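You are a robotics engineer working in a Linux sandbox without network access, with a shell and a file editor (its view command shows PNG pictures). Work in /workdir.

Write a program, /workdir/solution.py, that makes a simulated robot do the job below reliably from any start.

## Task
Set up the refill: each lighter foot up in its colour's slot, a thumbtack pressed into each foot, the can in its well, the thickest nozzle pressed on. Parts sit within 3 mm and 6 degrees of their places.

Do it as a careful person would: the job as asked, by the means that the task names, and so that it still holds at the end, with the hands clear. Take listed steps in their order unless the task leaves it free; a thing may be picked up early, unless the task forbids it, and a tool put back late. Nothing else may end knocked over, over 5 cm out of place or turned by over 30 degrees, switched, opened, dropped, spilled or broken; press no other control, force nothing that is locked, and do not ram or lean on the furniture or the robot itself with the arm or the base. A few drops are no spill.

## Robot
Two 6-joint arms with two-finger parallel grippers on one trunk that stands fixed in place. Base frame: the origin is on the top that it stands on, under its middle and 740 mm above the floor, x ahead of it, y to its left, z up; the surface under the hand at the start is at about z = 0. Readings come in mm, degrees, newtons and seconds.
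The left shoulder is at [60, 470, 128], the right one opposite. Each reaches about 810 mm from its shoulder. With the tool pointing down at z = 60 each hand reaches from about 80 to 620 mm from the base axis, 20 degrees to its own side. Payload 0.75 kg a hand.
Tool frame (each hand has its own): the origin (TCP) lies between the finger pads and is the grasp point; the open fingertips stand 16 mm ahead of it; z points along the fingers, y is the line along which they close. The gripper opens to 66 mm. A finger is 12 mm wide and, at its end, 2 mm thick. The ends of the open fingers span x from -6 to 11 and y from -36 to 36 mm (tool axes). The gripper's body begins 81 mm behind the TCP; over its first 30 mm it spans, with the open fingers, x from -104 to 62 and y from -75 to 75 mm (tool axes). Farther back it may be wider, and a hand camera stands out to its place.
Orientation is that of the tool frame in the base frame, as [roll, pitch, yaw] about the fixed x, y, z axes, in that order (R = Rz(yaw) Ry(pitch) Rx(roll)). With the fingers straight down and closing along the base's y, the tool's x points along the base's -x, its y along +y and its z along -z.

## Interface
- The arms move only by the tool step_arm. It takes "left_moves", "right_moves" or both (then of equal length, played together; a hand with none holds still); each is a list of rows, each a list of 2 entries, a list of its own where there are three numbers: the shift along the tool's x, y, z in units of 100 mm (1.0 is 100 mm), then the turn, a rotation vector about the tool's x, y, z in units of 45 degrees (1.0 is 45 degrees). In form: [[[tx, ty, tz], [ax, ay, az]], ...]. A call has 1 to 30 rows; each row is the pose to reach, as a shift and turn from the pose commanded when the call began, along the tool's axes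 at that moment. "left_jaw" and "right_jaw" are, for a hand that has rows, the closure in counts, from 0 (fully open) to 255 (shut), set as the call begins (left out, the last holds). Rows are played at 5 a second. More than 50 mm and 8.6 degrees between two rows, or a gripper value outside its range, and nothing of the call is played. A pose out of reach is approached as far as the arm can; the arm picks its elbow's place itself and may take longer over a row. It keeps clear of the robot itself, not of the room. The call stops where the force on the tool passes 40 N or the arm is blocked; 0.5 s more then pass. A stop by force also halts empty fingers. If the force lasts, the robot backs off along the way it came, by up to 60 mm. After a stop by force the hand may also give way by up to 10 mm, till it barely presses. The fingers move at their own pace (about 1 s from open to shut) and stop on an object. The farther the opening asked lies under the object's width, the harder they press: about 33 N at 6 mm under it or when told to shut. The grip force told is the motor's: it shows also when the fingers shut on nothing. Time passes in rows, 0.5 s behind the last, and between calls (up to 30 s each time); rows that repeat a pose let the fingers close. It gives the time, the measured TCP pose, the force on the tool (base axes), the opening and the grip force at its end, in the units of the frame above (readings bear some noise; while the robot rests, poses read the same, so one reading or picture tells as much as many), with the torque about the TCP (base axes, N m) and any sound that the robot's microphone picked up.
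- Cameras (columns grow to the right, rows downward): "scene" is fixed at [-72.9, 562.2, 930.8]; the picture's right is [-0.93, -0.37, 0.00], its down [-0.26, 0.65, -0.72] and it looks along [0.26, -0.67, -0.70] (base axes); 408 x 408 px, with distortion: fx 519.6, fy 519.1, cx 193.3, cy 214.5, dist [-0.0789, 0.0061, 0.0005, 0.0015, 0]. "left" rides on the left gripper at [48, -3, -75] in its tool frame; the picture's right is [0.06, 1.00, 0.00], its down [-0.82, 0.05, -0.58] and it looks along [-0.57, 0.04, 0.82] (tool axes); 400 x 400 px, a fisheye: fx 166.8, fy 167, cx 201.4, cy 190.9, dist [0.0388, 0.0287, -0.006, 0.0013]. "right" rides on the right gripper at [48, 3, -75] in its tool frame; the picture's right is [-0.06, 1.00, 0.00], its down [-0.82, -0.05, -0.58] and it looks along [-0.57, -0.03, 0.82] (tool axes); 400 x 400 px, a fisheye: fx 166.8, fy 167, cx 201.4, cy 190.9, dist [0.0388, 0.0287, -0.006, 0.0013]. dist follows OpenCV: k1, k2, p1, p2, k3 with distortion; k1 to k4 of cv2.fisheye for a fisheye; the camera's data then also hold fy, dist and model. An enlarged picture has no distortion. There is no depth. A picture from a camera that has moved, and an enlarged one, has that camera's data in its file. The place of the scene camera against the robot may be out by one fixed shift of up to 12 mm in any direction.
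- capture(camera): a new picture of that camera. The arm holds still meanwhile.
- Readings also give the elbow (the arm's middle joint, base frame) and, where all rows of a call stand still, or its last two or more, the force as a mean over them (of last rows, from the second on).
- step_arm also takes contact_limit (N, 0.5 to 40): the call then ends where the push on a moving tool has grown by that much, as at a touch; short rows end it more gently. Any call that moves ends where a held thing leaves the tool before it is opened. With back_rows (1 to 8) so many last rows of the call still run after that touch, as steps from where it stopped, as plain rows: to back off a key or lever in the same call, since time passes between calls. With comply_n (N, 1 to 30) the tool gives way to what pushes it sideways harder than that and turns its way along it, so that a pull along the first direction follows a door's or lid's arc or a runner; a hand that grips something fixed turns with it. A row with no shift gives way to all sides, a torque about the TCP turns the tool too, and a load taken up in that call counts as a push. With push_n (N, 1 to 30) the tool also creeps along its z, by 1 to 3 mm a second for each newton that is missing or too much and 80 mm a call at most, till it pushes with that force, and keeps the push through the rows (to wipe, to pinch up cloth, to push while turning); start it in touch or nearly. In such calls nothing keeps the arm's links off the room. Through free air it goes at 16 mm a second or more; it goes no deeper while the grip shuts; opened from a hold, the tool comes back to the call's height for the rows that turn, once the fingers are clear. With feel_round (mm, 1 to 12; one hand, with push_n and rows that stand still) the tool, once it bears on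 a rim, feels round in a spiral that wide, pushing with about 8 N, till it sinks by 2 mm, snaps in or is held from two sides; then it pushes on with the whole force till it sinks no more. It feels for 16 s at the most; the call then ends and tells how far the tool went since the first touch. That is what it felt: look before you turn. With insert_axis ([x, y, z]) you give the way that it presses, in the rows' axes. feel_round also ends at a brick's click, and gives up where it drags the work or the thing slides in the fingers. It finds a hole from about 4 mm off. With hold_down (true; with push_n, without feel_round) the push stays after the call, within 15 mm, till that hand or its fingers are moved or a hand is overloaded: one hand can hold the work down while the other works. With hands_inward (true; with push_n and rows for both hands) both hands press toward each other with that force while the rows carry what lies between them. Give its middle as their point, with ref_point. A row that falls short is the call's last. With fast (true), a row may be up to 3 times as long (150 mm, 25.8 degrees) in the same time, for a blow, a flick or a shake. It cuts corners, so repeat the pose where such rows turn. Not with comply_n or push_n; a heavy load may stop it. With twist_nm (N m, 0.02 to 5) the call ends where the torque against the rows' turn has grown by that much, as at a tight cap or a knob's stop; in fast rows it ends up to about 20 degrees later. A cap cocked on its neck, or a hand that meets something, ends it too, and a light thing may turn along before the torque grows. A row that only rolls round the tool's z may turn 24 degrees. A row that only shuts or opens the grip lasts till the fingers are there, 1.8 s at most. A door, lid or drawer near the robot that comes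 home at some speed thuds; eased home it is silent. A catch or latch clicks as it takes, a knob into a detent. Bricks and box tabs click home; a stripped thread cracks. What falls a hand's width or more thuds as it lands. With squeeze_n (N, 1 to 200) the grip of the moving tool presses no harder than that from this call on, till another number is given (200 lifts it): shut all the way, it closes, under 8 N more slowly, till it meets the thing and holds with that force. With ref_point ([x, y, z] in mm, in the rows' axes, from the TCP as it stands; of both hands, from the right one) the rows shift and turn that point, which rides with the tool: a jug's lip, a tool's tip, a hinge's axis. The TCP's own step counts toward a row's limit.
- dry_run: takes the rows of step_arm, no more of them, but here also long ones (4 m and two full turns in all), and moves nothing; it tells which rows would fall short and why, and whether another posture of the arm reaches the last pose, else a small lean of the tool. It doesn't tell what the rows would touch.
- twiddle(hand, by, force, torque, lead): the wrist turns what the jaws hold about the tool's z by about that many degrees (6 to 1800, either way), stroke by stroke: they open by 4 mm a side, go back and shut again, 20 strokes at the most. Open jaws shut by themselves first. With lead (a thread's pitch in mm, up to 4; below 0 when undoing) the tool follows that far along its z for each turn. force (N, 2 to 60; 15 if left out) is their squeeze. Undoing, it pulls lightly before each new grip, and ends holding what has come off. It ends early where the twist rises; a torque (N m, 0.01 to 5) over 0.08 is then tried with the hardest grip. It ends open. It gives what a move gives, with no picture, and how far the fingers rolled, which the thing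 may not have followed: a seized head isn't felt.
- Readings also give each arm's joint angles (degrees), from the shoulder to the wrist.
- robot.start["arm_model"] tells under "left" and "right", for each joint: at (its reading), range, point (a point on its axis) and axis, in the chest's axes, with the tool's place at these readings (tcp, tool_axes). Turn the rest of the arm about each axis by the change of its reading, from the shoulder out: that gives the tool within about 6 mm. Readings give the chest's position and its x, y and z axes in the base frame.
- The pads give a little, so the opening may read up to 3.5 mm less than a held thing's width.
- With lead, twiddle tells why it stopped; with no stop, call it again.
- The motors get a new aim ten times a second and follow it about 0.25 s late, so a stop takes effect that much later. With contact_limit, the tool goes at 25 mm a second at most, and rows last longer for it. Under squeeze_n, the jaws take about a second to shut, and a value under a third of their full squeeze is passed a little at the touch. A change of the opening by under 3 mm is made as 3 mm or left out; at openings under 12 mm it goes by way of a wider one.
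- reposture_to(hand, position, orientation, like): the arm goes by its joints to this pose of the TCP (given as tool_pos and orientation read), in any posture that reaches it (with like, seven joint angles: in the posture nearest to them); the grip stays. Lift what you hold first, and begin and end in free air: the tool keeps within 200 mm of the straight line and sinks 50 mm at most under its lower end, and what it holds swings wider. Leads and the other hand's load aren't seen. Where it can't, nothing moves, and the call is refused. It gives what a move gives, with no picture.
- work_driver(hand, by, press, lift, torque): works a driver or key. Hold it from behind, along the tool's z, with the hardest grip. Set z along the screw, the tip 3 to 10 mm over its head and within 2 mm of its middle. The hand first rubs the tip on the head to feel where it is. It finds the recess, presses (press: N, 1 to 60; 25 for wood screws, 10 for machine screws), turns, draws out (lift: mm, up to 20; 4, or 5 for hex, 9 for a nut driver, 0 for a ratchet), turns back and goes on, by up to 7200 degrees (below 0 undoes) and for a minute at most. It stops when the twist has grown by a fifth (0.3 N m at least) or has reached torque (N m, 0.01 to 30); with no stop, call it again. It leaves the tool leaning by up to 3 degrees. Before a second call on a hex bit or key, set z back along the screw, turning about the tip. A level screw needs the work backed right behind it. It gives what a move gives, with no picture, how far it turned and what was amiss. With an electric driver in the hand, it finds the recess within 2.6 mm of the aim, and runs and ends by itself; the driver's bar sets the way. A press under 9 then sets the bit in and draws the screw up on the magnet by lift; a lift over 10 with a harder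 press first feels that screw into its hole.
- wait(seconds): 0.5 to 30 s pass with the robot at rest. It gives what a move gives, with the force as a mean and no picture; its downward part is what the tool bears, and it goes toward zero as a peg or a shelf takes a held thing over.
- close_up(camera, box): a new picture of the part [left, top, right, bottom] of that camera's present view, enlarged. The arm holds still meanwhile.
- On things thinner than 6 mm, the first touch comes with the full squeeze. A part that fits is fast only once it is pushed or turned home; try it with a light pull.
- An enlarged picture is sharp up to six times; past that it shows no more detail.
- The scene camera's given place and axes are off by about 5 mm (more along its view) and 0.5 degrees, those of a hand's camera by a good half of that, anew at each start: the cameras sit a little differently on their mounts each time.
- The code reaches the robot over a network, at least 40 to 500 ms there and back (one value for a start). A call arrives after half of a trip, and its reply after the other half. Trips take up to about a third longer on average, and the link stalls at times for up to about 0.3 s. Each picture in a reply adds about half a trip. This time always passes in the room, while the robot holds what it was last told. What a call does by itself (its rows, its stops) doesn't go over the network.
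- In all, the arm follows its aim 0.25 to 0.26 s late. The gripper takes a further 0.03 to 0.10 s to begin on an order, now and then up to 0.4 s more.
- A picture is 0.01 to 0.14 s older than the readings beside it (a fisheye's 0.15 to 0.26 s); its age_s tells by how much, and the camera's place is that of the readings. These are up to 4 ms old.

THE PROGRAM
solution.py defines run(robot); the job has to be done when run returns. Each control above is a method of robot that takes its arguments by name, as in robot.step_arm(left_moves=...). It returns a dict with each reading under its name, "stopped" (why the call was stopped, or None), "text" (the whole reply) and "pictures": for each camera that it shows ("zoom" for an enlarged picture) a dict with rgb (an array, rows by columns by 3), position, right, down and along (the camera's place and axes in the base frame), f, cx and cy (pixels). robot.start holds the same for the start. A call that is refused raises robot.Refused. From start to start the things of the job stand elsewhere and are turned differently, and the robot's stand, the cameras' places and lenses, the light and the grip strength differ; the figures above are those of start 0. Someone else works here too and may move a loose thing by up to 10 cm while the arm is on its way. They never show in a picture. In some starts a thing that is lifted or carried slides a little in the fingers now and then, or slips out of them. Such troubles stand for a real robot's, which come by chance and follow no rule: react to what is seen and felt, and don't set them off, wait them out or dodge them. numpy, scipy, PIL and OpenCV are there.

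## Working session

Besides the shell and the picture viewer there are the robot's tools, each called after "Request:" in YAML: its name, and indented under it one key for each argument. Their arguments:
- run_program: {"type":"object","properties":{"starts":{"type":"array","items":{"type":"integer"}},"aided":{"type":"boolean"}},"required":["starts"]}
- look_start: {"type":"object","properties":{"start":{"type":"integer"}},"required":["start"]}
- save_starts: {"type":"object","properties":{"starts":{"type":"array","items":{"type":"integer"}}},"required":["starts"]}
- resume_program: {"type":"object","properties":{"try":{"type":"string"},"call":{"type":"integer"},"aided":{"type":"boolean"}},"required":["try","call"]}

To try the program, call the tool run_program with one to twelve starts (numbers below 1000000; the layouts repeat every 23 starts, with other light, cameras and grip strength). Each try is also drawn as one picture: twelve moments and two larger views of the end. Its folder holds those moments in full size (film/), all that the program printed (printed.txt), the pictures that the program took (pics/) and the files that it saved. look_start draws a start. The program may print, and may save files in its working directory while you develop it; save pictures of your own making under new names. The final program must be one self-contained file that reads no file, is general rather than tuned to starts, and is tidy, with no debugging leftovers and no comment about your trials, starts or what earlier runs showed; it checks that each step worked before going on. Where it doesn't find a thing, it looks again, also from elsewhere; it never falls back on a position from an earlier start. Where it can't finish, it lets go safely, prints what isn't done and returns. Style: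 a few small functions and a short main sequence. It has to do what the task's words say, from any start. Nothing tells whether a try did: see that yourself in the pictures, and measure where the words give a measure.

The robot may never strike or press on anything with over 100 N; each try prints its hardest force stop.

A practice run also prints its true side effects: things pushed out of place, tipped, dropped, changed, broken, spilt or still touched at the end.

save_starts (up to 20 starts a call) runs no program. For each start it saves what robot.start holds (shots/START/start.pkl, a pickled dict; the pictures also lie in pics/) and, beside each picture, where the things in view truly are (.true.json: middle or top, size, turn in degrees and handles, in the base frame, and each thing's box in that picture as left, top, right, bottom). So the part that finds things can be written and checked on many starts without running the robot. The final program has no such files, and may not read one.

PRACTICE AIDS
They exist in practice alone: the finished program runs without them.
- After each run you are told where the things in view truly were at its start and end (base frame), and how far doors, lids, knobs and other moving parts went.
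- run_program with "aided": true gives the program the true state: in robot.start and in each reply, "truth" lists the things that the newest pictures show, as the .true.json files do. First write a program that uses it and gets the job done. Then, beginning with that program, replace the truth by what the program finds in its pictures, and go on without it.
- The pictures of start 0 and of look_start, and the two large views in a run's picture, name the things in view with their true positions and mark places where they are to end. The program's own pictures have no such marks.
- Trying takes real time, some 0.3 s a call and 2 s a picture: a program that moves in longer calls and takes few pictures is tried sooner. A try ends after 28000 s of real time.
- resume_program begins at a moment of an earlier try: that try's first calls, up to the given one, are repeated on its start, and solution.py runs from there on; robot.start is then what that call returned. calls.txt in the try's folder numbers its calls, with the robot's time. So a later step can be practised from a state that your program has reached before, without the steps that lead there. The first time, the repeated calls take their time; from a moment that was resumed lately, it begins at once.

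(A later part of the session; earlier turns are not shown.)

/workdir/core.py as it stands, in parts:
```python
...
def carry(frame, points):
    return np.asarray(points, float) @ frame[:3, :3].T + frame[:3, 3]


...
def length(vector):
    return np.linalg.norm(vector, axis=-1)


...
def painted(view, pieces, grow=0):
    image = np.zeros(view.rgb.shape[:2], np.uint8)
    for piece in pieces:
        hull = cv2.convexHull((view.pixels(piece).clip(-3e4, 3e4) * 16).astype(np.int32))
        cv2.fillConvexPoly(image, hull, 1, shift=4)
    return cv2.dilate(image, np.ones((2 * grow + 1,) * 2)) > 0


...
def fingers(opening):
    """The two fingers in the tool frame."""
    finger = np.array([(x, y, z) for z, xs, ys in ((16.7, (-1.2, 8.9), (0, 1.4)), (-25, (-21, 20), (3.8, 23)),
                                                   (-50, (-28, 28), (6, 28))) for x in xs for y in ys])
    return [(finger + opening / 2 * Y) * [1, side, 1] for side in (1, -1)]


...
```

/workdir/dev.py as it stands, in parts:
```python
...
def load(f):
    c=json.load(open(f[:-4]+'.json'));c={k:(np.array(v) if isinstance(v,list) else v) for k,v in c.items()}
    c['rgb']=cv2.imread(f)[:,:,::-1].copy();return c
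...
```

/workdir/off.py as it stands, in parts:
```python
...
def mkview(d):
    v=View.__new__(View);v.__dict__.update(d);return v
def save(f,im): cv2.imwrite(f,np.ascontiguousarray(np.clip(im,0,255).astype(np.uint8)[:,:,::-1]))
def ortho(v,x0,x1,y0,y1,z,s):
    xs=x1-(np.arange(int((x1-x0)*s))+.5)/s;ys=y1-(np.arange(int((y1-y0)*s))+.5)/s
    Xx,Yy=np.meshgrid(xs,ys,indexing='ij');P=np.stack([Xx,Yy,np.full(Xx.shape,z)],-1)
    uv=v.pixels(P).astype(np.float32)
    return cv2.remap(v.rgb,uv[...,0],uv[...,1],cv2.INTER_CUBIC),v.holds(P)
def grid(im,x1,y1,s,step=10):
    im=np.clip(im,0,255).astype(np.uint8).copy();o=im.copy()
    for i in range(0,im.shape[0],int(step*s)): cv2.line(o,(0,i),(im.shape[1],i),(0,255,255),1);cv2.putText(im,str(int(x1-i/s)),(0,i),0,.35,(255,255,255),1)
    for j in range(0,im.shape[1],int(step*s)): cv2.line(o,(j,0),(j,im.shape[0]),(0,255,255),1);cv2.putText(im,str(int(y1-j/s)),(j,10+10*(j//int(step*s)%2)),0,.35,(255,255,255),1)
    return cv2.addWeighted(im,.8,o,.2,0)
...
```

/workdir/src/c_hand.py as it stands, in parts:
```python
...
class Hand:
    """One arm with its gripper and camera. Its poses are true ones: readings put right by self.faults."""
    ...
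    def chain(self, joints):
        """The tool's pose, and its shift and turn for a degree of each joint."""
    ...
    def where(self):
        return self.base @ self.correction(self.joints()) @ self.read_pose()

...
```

Request:
run_program:
  starts: [0,1,2,3,4,5,6,7,8,9]

```text
start 0: the program ran to its end; ended at 236 s after 118 calls; force stops 0; side effects: none; picture: runs/023_start0/film.png
truly, at the start (base frame, mm): empty lighter middle [218.0, -355.0, 7.0], turned 16.0 degrees; empty lighter middle [330.0, -376.0, 7.0], turned -4.0 degrees; empty lighter middle [400.0, -356.0, 7.0], turned 30.0 degrees; small gas can middle [280.0, -154.0, 70.0], turned 87.0 degrees; thumbtack middle [166.0, -63.0, 4.0], turned -92.0 degrees; thumbtack middle [171.0, 10.0, 4.0], turned -29.0 degrees; burner tube middle [335.0, 295.0, 104.0], turned -90.0 degrees; wind shield middle [335.0, 295.0, 109.0], turned -90.0 degrees; scrap tray middle [265.0, 455.0, 9.0], turned -90.0 degrees; bench burner middle [335.0, 295.0, 38.0], turned -90.0 degrees; burner leaflet middle [614.0, 325.0, 133.0], turned -90.0 degrees; refill leaflet middle [552.0, -159.0, 133.0], turned -90.0 degrees; sooty jet middle [295.0, 165.0, 21.0], turned -90.0 degrees; new jet middle [255.0, 165.0, 21.0], turned -90.0 degrees
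truly, at the end (base frame, mm): empty lighter middle [218.0, -355.0, 7.0], turned 16.0 degrees; empty lighter middle [330.0, -376.0, 7.0], turned -4.0 degrees; empty lighter middle [400.0, -356.0, 7.0], turned 30.0 degrees; small gas can middle [280.0, -154.0, 70.0], turned 87.0 degrees; thumbtack middle [166.0, -63.0, 4.0], turned -92.0 degrees; thumbtack middle [171.0, 10.0, 4.0], turned -29.0 degrees; burner tube middle [335.0, 295.0, 104.0], turned -90.0 degrees; wind shield middle [335.0, 295.0, 109.0], turned -90.0 degrees; scrap tray middle [265.0, 455.0, 9.0], turned -90.0 degrees; bench burner middle [335.0, 295.0, 38.0], turned -90.0 degrees; burner leaflet middle [614.0, 325.0, 133.0], turned -90.0 degrees; sooty jet middle [295.0, 165.0, 21.0], turned -90.0 degrees; refill leaflet middle [552.0, -159.0, 133.0], turned -90.0 degrees; new jet middle [255.0, 165.0, 21.0], turned -90.0 degrees

start 1: the program crashed; ended at 178 s after 97 calls; force stops 1, the hardest at 40 N; side effects: none; picture: runs/023_start1/film.png
truly, at the start (base frame, mm): empty lighter middle [199.0, -361.0, 7.0], turned -25.0 degrees; empty lighter middle [286.0, -357.0, 7.0], turned -6.0 degrees; empty lighter middle [422.0, -429.0, 7.0], turned -3.0 degrees; small gas can middle [424.0, -152.0, 70.0], turned -13.0 degrees; thumbtack middle [266.0, -7.0, 4.0], turned -141.0 degrees; thumbtack middle [213.0, -46.0, 4.0], turned -86.0 degrees; burner tube middle [335.0, 295.0, 104.0], turned -90.0 degrees; wind shield middle [335.0, 295.0, 109.0], turned -90.0 degrees; scrap tray middle [265.0, 455.0, 9.0], turned -90.0 degrees; bench burner middle [335.0, 295.0, 38.0], turned -90.0 degrees; burner leaflet middle [614.0, 325.0, 133.0], turned -90.0 degrees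; thin adapter nozzle middle [245.0, -270.0, 20.0], turned -90.0 degrees; refill leaflet middle [613.0, -229.0, 133.0], turned -87.0 degrees; middling adapter nozzle middle [245.0, -190.0, 20.0], turned -90.0 degrees; sooty jet middle [295.0, 165.0, 21.0], turned -90.0 degrees; new jet middle [255.0, 165.0, 21.0], turned -90.0 degrees
truly, at the end (base frame, mm): empty lighter middle [199.0, -361.0, 7.0], turned -25.0 degrees; empty lighter middle [286.0, -357.0, 7.0], turned -6.0 degrees; empty lighter middle [422.0, -429.0, 7.0], turned -3.0 degrees; small gas can middle [424.0, -152.0, 70.0], turned -13.0 degrees; thumbtack middle [266.0, -7.0, 4.0], turned -141.0 degrees; thumbtack middle [213.0, -46.0, 4.0], turned -86.0 degrees; burner tube middle [335.0, 295.0, 104.0], turned -90.0 degrees; wind shield middle [335.0, 295.0, 109.0], turned -90.0 degrees; refill leaflet middle [613.0, -229.0, 133.0], turned -87.0 degrees; middling adapter nozzle middle [245.0, -190.0, 20.0], turned -90.0 degrees; scrap tray middle [265.0, 455.0, 9.0], turned -90.0 degrees; bench burner middle [335.0, 295.0, 38.0], turned -90.0 degrees; burner leaflet middle [614.0, 325.0, 133.0], turned -90.0 degrees; sooty jet middle [295.0, 165.0, 21.0], turned -90.0 degrees; new jet middle [255.0, 165.0, 21.0], turned -90.0 degrees
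Traceback (most recent call last):
  File "solution.py", line 727, in run
    travel(h,g,obs,pts);h.wait(1);v=h.look(p,130);L.append((h.side,p,vd(v),h.where()));note('%d %d'%(x,y),v)
    ~~~~~~^^^^^^^^^^^^^
  File "solution.py", line 597, in travel
    hand.follow(hand.route(goal, floor))
    ~~~~~~~~~~~^^^^^^^^^^^^^^^^^^^^^^^^^
  File "solution.py", line 264, in follow
    raise Trouble(f"the {self.side} arm was stopped: {self.reply['stopped']}")
<run_path>.Trouble: the right arm was stopped: stopped in row 1 (right hand): the force on the tool passed its limit at 40 N (the readings are from after the stop); the commanded pose is now the measured one

start 2: the program ran to its end; ended at 79 s after 52 calls; force stops 0; side effects: none; picture: runs/023_start2/film.png
truly, at the start (base frame, mm): empty lighter middle [216.0, -395.0, 7.0], turned 11.0 degrees; empty lighter middle [305.0, -427.0, 7.0], turned 20.0 degrees; empty lighter middle [419.0, -375.0, 7.0], turned -32.0 degrees; small gas can middle [435.0, -221.0, 70.0], turned 153.0 degrees; thumbtack middle [170.0, -65.0, 4.0], turned -38.0 degrees; thumbtack middle [154.0, -120.0, 4.0], turned -23.0 degrees; thick adapter nozzle middle [202.0, -160.0, 6.0], turned 63.0 degrees; burner tube middle [335.0, 295.0, 104.0], turned -90.0 degrees; wind shield middle [335.0, 295.0, 109.0], turned -90.0 degrees; scrap tray middle [265.0, 455.0, 9.0], turned -90.0 degrees; bench burner middle [335.0, 295.0, 38.0], turned -90.0 degrees; burner leaflet middle [614.0, 325.0, 133.0], turned -90.0 degrees; thin adapter nozzle middle [245.0, -270.0, 20.0], turned -90.0 degrees; middling adapter nozzle middle [245.0, -190.0, 20.0], turned -90.0 degrees; sooty jet middle [295.0, 165.0, 21.0], turned -90.0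 degrees; new jet middle [255.0, 165.0, 21.0], turned -90.0 degrees
truly, at the end (base frame, mm): empty lighter middle [216.0, -395.0, 7.0], turned 11.0 degrees; empty lighter middle [305.0, -427.0, 7.0], turned 20.0 degrees; empty lighter middle [419.0, -375.0, 7.0], turned -32.0 degrees; small gas can middle [435.0, -221.0, 70.0], turned 153.0 degrees; thumbtack middle [170.0, -65.0, 4.0], turned -38.0 degrees; thumbtack middle [154.0, -120.0, 4.0], turned -23.0 degrees; thick adapter nozzle middle [202.0, -160.0, 6.0], turned 63.0 degrees; burner tube middle [335.0, 295.0, 104.0], turned -90.0 degrees; wind shield middle [335.0, 295.0, 109.0], turned -90.0 degrees; scrap tray middle [265.0, 455.0, 9.0], turned -90.0 degrees; bench burner middle [335.0, 295.0, 38.0], turned -90.0 degrees; burner leaflet middle [614.0, 325.0, 133.0], turned -90.0 degrees; middling adapter nozzle middle [245.0, -190.0, 20.0], turned -90.0 degrees; sooty jet middle [295.0, 165.0, 21.0], turned -90.0 degrees; new jet middle [255.0, 165.0, 21.0], turned -90.0 degrees; refill leaflet middle [606.0, -186.0, 133.0], turned -87.0 degrees
truly, parts that move: light switch rocker turns from -7 (shut) to 7 (open) degrees: 7 at the start, 7 to 7 on the way, 7 at the end

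start 3: the program ran to its end; ended at 215 s after 118 calls; force stops 0; side effects: none; picture: runs/023_start3/film.png
truly, at the start (base frame, mm): empty lighter middle [183.0, -277.0, 7.0], turned 42.0 degrees; empty lighter middle [314.0, -400.0, 7.0], turned -10.0 degrees; empty lighter middle [389.0, -363.0, 7.0], turned -26.0 degrees; small gas can middle [230.0, 38.0, 70.0], turned 99.0 degrees; thumbtack middle [442.0, -55.0, 4.0], turned -22.0 degrees; thumbtack middle [222.0, 138.0, 4.0], turned 35.0 degrees; thumbtack middle [300.0, -29.0, 4.0], turned 163.0 degrees; burner tube middle [335.0, 295.0, 104.0], turned -90.0 degrees; wind shield middle [335.0, 295.0, 109.0], turned -90.0 degrees; scrap tray middle [265.0, 455.0, 9.0], turned -90.0 degrees; bench burner middle [335.0, 295.0, 38.0], turned -90.0 degrees; burner leaflet middle [614.0, 325.0, 133.0], turned -90.0 degrees; sooty jet middle [295.0, 165.0, 21.0], turned -90.0 degrees; new jet middle [255.0, 165.0, 21.0], turned -90.0 degrees; refill leaflet middle [601.0, -163.0, 133.0], turned -96.0 degrees
truly, at the end (base frame, mm): empty lighter middle [183.0, -277.0, 7.0], turned 42.0 degrees; empty lighter middle [314.0, -400.0, 7.0], turned -10.0 degrees; empty lighter middle [389.0, -363.0, 7.0], turned -26.0 degrees; small gas can middle [230.0, 38.0, 70.0], turned 99.0 degrees; thumbtack middle [442.0, -55.0, 4.0], turned -22.0 degrees; thumbtack middle [222.0, 138.0, 4.0], turned 35.0 degrees; burner tube middle [335.0, 295.0, 104.0], turned -90.0 degrees; wind shield middle [335.0, 295.0, 109.0], turned -90.0 degrees; scrap tray middle [265.0, 455.0, 9.0], turned -90.0 degrees; bench burner middle [335.0, 295.0, 38.0], turned -90.0 degrees; burner leaflet middle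 [614.0, 325.0, 133.0], turned -90.0 degrees; sooty jet middle [295.0, 165.0, 21.0], turned -90.0 degrees; new jet middle [255.0, 165.0, 21.0], turned -90.0 degrees; refill leaflet middle [601.0, -163.0, 133.0], turned -96.0 degrees
truly, parts that move: light switch rocker turns from -7 (shut) to 7 (open) degrees: 7 at the start, 7 to 7 on the way, 7 at the end

start 4: the program ran to its end; ended at 227 s after 119 calls; force stops 0; side effects: none; picture: runs/023_start4/film.png
truly, at the start (base frame, mm): empty lighter middle [193.0, -343.0, 7.0], turned -25.0 degrees; empty lighter middle [269.0, -424.0, 7.0], turned -1.0 degrees; empty lighter middle [357.0, -397.0, 7.0], turned -2.0 degrees; small gas can middle [279.0, -23.0, 70.0], turned -4.0 degrees; thumbtack middle [169.0, -27.0, 4.0], turned -147.0 degrees; thumbtack middle [291.0, -106.0, 4.0], turned -103.0 degrees; thumbtack middle [312.0, 39.0, 4.0], turned 29.0 degrees; burner tube middle [335.0, 295.0, 104.0], turned -90.0 degrees; wind shield middle [335.0, 295.0, 109.0], turned -90.0 degrees; scrap tray middle [265.0, 455.0, 9.0], turned -90.0 degrees; bench burner middle [335.0, 295.0, 38.0], turned -90.0 degrees; burner leaflet middle [614.0, 325.0, 133.0], turned -90.0 degrees; sooty jet middle [295.0, 165.0, 21.0], turned -90.0 degrees; new jet middle [255.0, 165.0, 21.0], turned -90.0 degrees; refill leaflet middle [587.0, -188.0, 133.0], turned -81.0 degrees; light switch rocker middle [736.0, -500.0, 453.0], turned to 7.0 degrees (shut -7.0, open 7.0)
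truly, at the end (base frame, mm): empty lighter middle [193.0, -343.0, 7.0], turned -25.0 degrees; empty lighter middle [269.0, -424.0, 7.0], turned -1.0 degrees; empty lighter middle [357.0, -397.0, 7.0], turned -2.0 degrees; small gas can middle [279.0, -23.0, 70.0], turned -4.0 degrees; thumbtack middle [169.0, -27.0, 4.0], turned -147.0 degrees; thumbtack middle [291.0, -106.0, 4.0], turned -103.0 degrees; thumbtack middle [312.0, 39.0, 4.0], turned 29.0 degrees; burner tube middle [335.0, 295.0, 104.0], turned -90.0 degrees; wind shield middle [335.0, 295.0, 109.0], turned -90.0 degrees; scrap tray middle [265.0, 455.0, 9.0], turned -90.0 degrees; bench burner middle [335.0, 295.0, 38.0], turned -90.0 degrees; burner leaflet middle [614.0, 325.0, 133.0], turned -90.0 degrees; sooty jet middle [295.0, 165.0, 21.0], turned -90.0 degrees; new jet middle [255.0, 165.0, 21.0], turned -90.0 degrees; refill leaflet middle [587.0, -188.0, 133.0], turned -81.0 degrees; light switch rocker middle [736.0, -500.0, 453.0], turned to 7.0 degrees (shut -7.0, open 7.0)
truly, parts that move: light switch rocker turns from -7 (shut) to 7 (open) degrees: 7 at the start, 7 to 7 on the way, 7 at the end

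start 5: the program ran to its end; ended at 214 s after 119 calls; force stops 0; side effects: none; picture: runs/023_start5/film.png
truly, at the start (base frame, mm): empty lighter middle [171.0, -347.0, 7.0], turned -2.0 degrees; empty lighter middle [305.0, -470.0, 7.0], turned 23.0 degrees; empty lighter middle [381.0, -383.0, 7.0], turned -25.0 degrees; small gas can middle [290.0, -332.0, 70.0], turned -120.0 degrees; thumbtack middle [194.0, -38.0, 4.0], turned -58.0 degrees; scrap tray middle [265.0, 405.0, 9.0], turned -90.0 degrees; burner tube middle [335.0, 245.0, 104.0], turned -90.0 degrees; wind shield middle [335.0, 245.0, 109.0], turned -90.0 degrees; bench burner middle [335.0, 245.0, 38.0], turned -90.0 degrees; burner leaflet middle [614.0, 275.0, 133.0], turned -90.0 degrees; refill leaflet middle [536.0, -328.0, 133.0], turned -91.0 degrees; sooty jet middle [295.0, 115.0, 21.0], turned -90.0 degrees; new jet middle [255.0, 115.0, 21.0], turned -90.0 degrees
truly, at the end (base frame, mm): empty lighter middle [171.0, -347.0, 7.0], turned -2.0 degrees; empty lighter middle [305.0, -470.0, 7.0], turned 23.0 degrees; empty lighter middle [381.0, -383.0, 7.0], turned -25.0 degrees; small gas can middle [290.0, -332.0, 70.0], turned -120.0 degrees; thumbtack middle [217.0, -521.0, 4.0], turned -155.0 degrees; thumbtack middle [194.0, -38.0, 4.0], turned -58.0 degrees; scrap tray middle [265.0, 405.0, 9.0], turned -90.0 degrees; burner tube middle [335.0, 245.0, 104.0], turned -90.0 degrees; wind shield middle [335.0, 245.0, 109.0], turned -90.0 degrees; bench burner middle [335.0, 245.0, 38.0], turned -90.0 degrees; burner leaflet middle [614.0, 275.0, 133.0], turned -90.0 degrees; refill leaflet middle [536.0, -328.0, 133.0], turned -91.0 degrees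; sooty jet middle [295.0, 115.0, 21.0], turned -90.0 degrees; new jet middle [255.0, 115.0, 21.0], turned -90.0 degrees
truly, parts that move: light switch rocker turns from -7 (shut) to 7 (open) degrees: 7 at the start, 7 to 7 on the way, 7 at the end

start 6: the program ran to its end; ended at 219 s after 118 calls; force stops 0; side effects: none; picture: runs/023_start6/film.png
truly, at the start (base frame, mm): empty lighter middle [215.0, -393.0, 7.0], turned 9.0 degrees; empty lighter middle [431.0, -322.0, 7.0], turned -2.0 degrees; empty lighter middle [346.0, -437.0, 7.0], turned 24.0 degrees; small gas can middle [89.0, -34.0, 70.0], turned -150.0 degrees; thumbtack middle [413.0, 14.0, 4.0], turned -20.0 degrees; thumbtack middle [456.0, -115.0, 4.0], turned 86.0 degrees; thick adapter nozzle middle [243.0, 29.0, 6.0], turned -12.0 degrees; burner tube middle [335.0, 295.0, 104.0], turned -90.0 degrees; wind shield middle [335.0, 295.0, 109.0], turned -90.0 degrees; scrap tray middle [265.0, 455.0, 9.0], turned -90.0 degrees; bench burner middle [335.0, 295.0, 38.0], turned -90.0 degrees; burner leaflet middle [614.0, 325.0, 133.0], turned -90.0 degrees; middling adapter nozzle middle [245.0, -190.0, 20.0], turned -90.0 degrees; refill leaflet middle [594.0, -241.0, 133.0], turned -90.0 degrees; new jet middle [255.0, 165.0, 21.0], turned -90.0 degrees
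truly, at the end (base frame, mm): empty lighter middle [215.0, -393.0, 7.0], turned 9.0 degrees; empty lighter middle [431.0, -322.0, 7.0], turned -2.0 degrees; empty lighter middle [346.0, -437.0, 7.0], turned 24.0 degrees; small gas can middle [89.0, -34.0, 70.0], turned -150.0 degrees; thumbtack middle [413.0, 14.0, 4.0], turned -20.0 degrees; thumbtack middle [456.0, -115.0, 4.0], turned 86.0 degrees; thick adapter nozzle middle [243.0, 29.0, 6.0], turned -12.0 degrees; burner tube middle [335.0, 295.0, 104.0], turned -90.0 degrees; wind shield middle [335.0, 295.0, 109.0], turned -90.0 degrees; scrap tray middle [265.0, 455.0, 9.0], turned -90.0 degrees; bench burner middle [335.0, 295.0, 38.0], turned -90.0 degrees; burner leaflet middle [614.0, 325.0, 133.0], turned -90.0 degrees; middling adapter nozzle middle [245.0, -190.0, 20.0], turned -90.0 degrees; refill leaflet middle [594.0, -241.0, 133.0], turned -90.0 degrees; sooty jet middle [295.0, 165.0, 21.0], turned -90.0 degrees; new jet middle [255.0, 165.0, 21.0], turned -90.0 degrees
truly, parts that move: light switch rocker turns from -7 (shut) to 7 (open) degrees: 7 at the start, 7 to 7 on the way, 7 at the end

start 7: the program ran to its end; ended at 221 s after 118 calls; force stops 0; side effects: none; picture: runs/023_start7/film.png
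truly, at the start (base frame, mm): empty lighter middle [144.0, -311.0, 7.0], turned 7.0 degrees; empty lighter middle [284.0, -353.0, 7.0], turned -28.0 degrees; empty lighter middle [380.0, -365.0, 7.0], turned -11.0 degrees; small gas can middle [411.0, -127.0, 70.0], turned 45.0 degrees; thumbtack middle [151.0, -111.0, 4.0], turned -80.0 degrees; thumbtack middle [205.0, -366.0, 4.0], turned 37.0 degrees; thick adapter nozzle middle [177.0, -200.0, 6.0], turned 50.0 degrees; burner tube middle [335.0, 295.0, 104.0], turned -90.0 degrees; wind shield middle [335.0, 295.0, 109.0], turned -90.0 degrees; scrap tray middle [265.0, 455.0, 9.0], turned -90.0 degrees; bench burner middle [335.0, 295.0, 38.0], turned -90.0 degrees; burner leaflet middle [614.0, 325.0, 133.0], turned -90.0 degrees; sooty jet middle [295.0, 165.0, 21.0], turned -90.0 degrees; new jet middle [255.0, 165.0, 21.0], turned -90.0 degrees
truly, at the end (base frame, mm): empty lighter middle [144.0, -311.0, 7.0], turned 7.0 degrees; empty lighter middle [284.0, -353.0, 7.0], turned -28.0 degrees; empty lighter middle [380.0, -365.0, 7.0], turned -11.0 degrees; small gas can middle [411.0, -127.0, 70.0], turned 45.0 degrees; thumbtack middle [151.0, -111.0, 4.0], turned -80.0 degrees; burner tube middle [335.0, 295.0, 104.0], turned -90.0 degrees; wind shield middle [335.0, 295.0, 109.0], turned -90.0 degrees; scrap tray middle [265.0, 455.0, 9.0], turned -90.0 degrees; bench burner middle [335.0, 295.0, 38.0], turned -90.0 degrees; burner leaflet middle [614.0, 325.0, 133.0], turned -90.0 degrees; sooty jet middle [295.0, 165.0, 21.0], turned -90.0 degrees; new jet middle [255.0, 165.0, 21.0], turned -90.0 degrees
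truly, parts that move: light switch rocker turns from -7 (shut) to 7 (open) degrees: 7 at the start, 7 to 7 on the way, 7 at the end

start 8: the program ran to its end; ended at 211 s after 118 calls; force stops 0; side effects: none; picture: runs/023_start8/film.png
truly, at the start (base frame, mm): empty lighter middle [168.0, -326.0, 7.0], turned 16.0 degrees; empty lighter middle [256.0, -386.0, 7.0], turned -24.0 degrees; empty lighter middle [370.0, -418.0, 7.0], turned -21.0 degrees; small gas can middle [357.0, 91.0, 70.0], turned -80.0 degrees; thumbtack middle [439.0, -174.0, 4.0], turned -84.0 degrees; thumbtack middle [282.0, 1.0, 4.0], turned 52.0 degrees; burner tube middle [335.0, 295.0, 104.0], turned -90.0 degrees; wind shield middle [335.0, 295.0, 109.0], turned -90.0 degrees; scrap tray middle [265.0, 455.0, 9.0], turned -90.0 degrees; bench burner middle [335.0, 295.0, 38.0], turned -90.0 degrees; burner leaflet middle [614.0, 325.0, 133.0], turned -90.0 degrees; refill leaflet middle [581.0, -310.0, 133.0], turned -92.0 degrees; sooty jet middle [295.0, 165.0, 21.0], turned -90.0 degrees; new jet middle [255.0, 165.0, 21.0], turned -90.0 degrees
truly, at the end (base frame, mm): empty lighter middle [168.0, -326.0, 7.0], turned 16.0 degrees; empty lighter middle [256.0, -386.0, 7.0], turned -24.0 degrees; empty lighter middle [370.0, -418.0, 7.0], turned -21.0 degrees; small gas can middle [357.0, 91.0, 70.0], turned -80.0 degrees; thumbtack middle [439.0, -174.0, 4.0], turned -84.0 degrees; thumbtack middle [282.0, 1.0, 4.0], turned 52.0 degrees; burner tube middle [335.0, 295.0, 104.0], turned -90.0 degrees; wind shield middle [335.0, 295.0, 109.0], turned -90.0 degrees; scrap tray middle [265.0, 455.0, 9.0], turned -90.0 degrees; bench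 burner middle [335.0, 295.0, 38.0], turned -90.0 degrees; burner leaflet middle [614.0, 325.0, 133.0], turned -90.0 degrees; refill leaflet middle [581.0, -310.0, 133.0], turned -92.0 degrees; sooty jet middle [295.0, 165.0, 21.0], turned -90.0 degrees; new jet middle [255.0, 165.0, 21.0], turned -90.0 degrees

start 9: the program ran to its end; ended at 92 s after 53 calls; force stops 0; side effects: none; picture: runs/023_start9/film.png
truly, at the start (base frame, mm): empty lighter middle [81.0, -272.0, 7.0], turned 13.0 degrees; empty lighter middle [161.0, -356.0, 7.0], turned 2.0 degrees; empty lighter middle [249.0, -388.0, 7.0], turned -1.0 degrees; small gas can middle [125.0, -93.0, 70.0], turned -105.0 degrees; thumbtack middle [259.0, -9.0, 4.0], turned -161.0 degrees; thumbtack middle [263.0, -92.0, 4.0], turned 166.0 degrees; thumbtack middle [235.0, -210.0, 4.0], turned 63.0 degrees; burner tube middle [285.0, 295.0, 104.0], turned -90.0 degrees; wind shield middle [285.0, 295.0, 109.0], turned -90.0 degrees; burner leaflet middle [564.0, 325.0, 133.0], turned -90.0 degrees; scrap tray middle [215.0, 455.0, 9.0], turned -90.0 degrees; bench burner middle [285.0, 295.0, 38.0], turned -90.0 degrees; refill leaflet middle [539.0, -194.0, 133.0], turned -89.0 degrees; sooty jet middle [245.0, 165.0, 21.0], turned -90.0 degrees; new jet middle [205.0, 165.0, 21.0], turned -90.0 degrees; light switch rocker middle [686.0, -500.0, 453.0], turned to 7.0 degrees (shut -7.0, open 7.0)
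truly, at the end (base frame, mm): empty lighter middle [81.0, -272.0, 7.0], turned 13.0 degrees; empty lighter middle [161.0, -356.0, 7.0], turned 2.0 degrees; empty lighter middle [249.0, -388.0, 7.0], turned -1.0 degrees; small gas can middle [125.0, -93.0, 70.0], turned -105.0 degrees; thumbtack middle [259.0, -9.0, 4.0], turned -161.0 degrees; thumbtack middle [263.0, -92.0, 4.0], turned 166.0 degrees; thumbtack middle [235.0, -210.0, 4.0], turned 63.0 degrees; burner tube middle [285.0, 295.0, 104.0], turned -90.0 degrees; wind shield middle [285.0, 295.0, 109.0], turned -90.0 degrees; burner leaflet middle [564.0, 325.0, 133.0], turned -90.0 degrees; scrap tray middle [215.0, 455.0, 9.0], turned -90.0 degrees; bench burner middle [285.0, 295.0, 38.0], turned -90.0 degrees; refill leaflet middle [539.0, -194.0, 133.0], turned -89.0 degrees; sooty jet middle [245.0, 165.0, 21.0], turned -90.0 degrees; new jet middle [205.0, 165.0, 21.0], turned -90.0 degrees; light switch rocker middle [686.0, -500.0, 453.0], turned to 7.0 degrees (shut -7.0, open 7.0)
truly, parts that move: light switch rocker turns from -7 (shut) to 7 (open) degrees: 7 at the start, 7 to 7 on the way, 7 at the end
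```

```bash
cd /workdir && tail -8 runs/023_start1/calls.txt | tr '\n' ';'; ls runs/023_start1/film; rm -f tmp/a.png; python - <<'E'
import cv2,glob,numpy as np
f=sorted(glob.glob('runs/023_start1/film/*.png'));i=cv2.imread('runs/023_start1/film.png')[-400:]
a=[cv2.resize(cv2.imread(x),(533,400)) for x in f[-2:]]
cv2.imwrite('tmp/a.png',np.hstack(a+[i[:,120:520],i[:,760:1160]]))
E
```

```text
90 170.2 s wait;91 170.3 s close_up;92 173.1 s step_arm;93 174.1 s step_arm;94 175.7 s wait;95 175.8 s close_up;96 176.8 s step_arm;97 177.6 s step_arm;00_0s.png
01_15s.png
02_36s.png
03_49s.png
04_62s.png
05_74s.png
06_93s.png
07_106s.png
08_118s.png
09_138s.png
10_163s.png
11_178s.png
```

View /workdir/tmp/a.png

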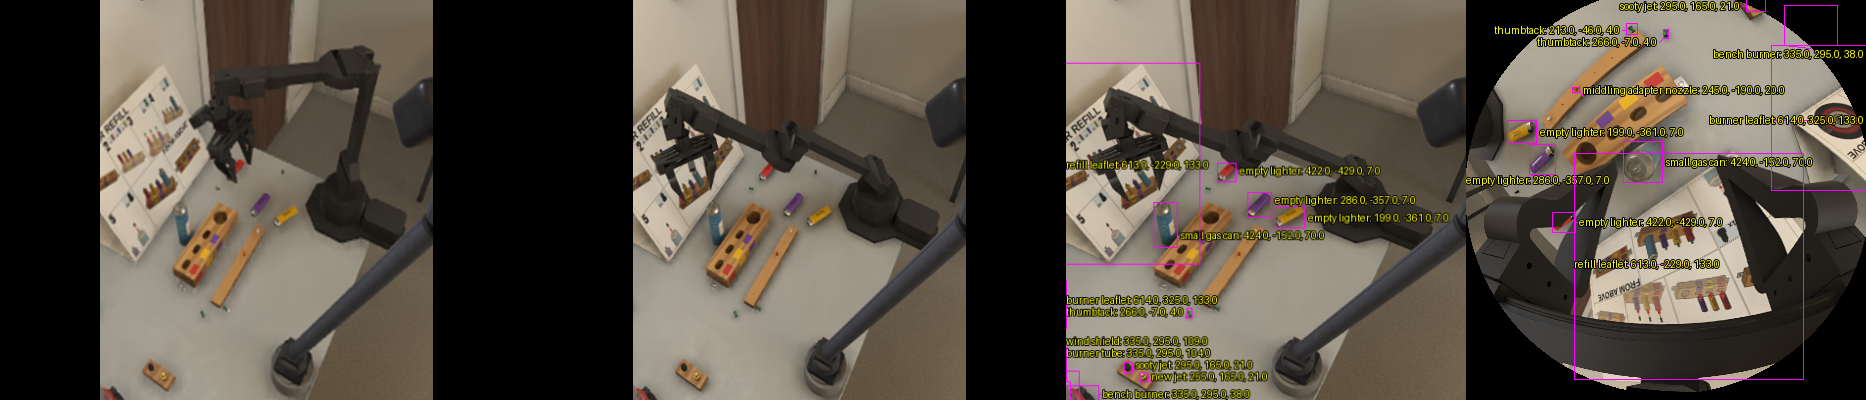

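```bash
cd /workdir && cat > an1.py <<'E'
from off import *
L,HH,n=pickle.load(open('runs/023_start0/log.pkl','rb'))
h=Hand.__new__(Hand);h.__dict__.update(HH[0]);print(h.limits.tolist(),h.points)
for q in (0,10,20,30,40,45,50,60):
    T=h.chain(np.array([0,30,q,0,60,0.]))[0];print(q,length(carry(T,[0,0,-200])-h.points[1]).round(),end='; ')
for s in (0,2,3,4,5,6,7,8,9):
    L,HH,n=pickle.load(open(f'runs/023_start{s}/log.pkl','rb'));print(s,n,HH[0]['base'][:3,3],HH[1]['base'][:3,3],end=' | ')
L,HH,n=pickle.load(open('runs/023_start5/log.pkl','rb'))
ims=[]
for s in (5,4):
    L,HH,n=pickle.load(open(f'runs/023_start{s}/log.pkl','rb'))
    acc=np.zeros((650,800,3));best=np.full((650,800),1e9)
    xs=250-np.arange(650)[:,None];ys=400-np.arange(800)[None]
    for side,p,d,T in L:
        v=mkview(d);im,ok=ortho(v,-400,250,-400,400,0,1);hid=painted(v,[carry(T,f) for f in fingers(66)],3)
        v2=mkview(dict(d));v2.rgb=hid.astype(np.uint8)[...,None].repeat(3,2);ok&=ortho(v2,-400,250,-400,400,0,1)[0][...,0]==0
        dd=np.where(ok,np.hypot(xs-p[0],ys-p[1]),1e10);acc[dd<best]=im[dd<best];best=np.minimum(best,dd)
    ims.append(grid(acc*1.2,250,400,1,100))
save('tmp/a.png',np.hstack(ims))
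E
rm -f tmp/a.png; python an1.py
```

```text
[[-175.0, 175.0], [-104.0, 70.0], [2.0, 178.0], [-175.0, 175.0], [-105.0, 126.0], [-175.0, 175.0]] [[  60.1 -470.    79.9]
 [  60.1 -470.   127.9]
 [  -3.4 -504.2  425.2]
 [ 172.1 -409.6  441.1]
 [ 259.8 -362.3  449. ]
 [ 258.6 -362.9  344.3]]
0 603.0; 10 606.0; 20 604.0; 30 598.0; 40 587.0; 45 580.0; 50 571.0; 60 552.0; 0 [12, 8] [-354.44  166.17    0.03] [-354.73  166.39    0.13] | 2 [0, 0] [-362.2   167.25    0.03] [-344.07  163.55    0.03] | 3 [13, 8] [-362.08  162.55   -0.08] [-351.13  166.37    0.07] | 4 [13, 8] [-357.18  161.13   -0.03] [-347.64  166.46    0.14] | 5 [13, 8] [-344.17  210.19   -0.02] [-347.39  216.71    0.06] | 6 [13, 8] [-362.03  163.91   -0.18] [-367.93  163.61    0.01] | 7 [13, 8] [-360.32  167.2    -0.05] [-358.58  166.61    0.02] | 8 [13, 8] [-352.25  164.23   -0.05] [-356.38  168.56   -0.13] | 9 [0, 0] [-309.98  160.64   -0.32] [-303.9   166.76   -0.07] | 
```

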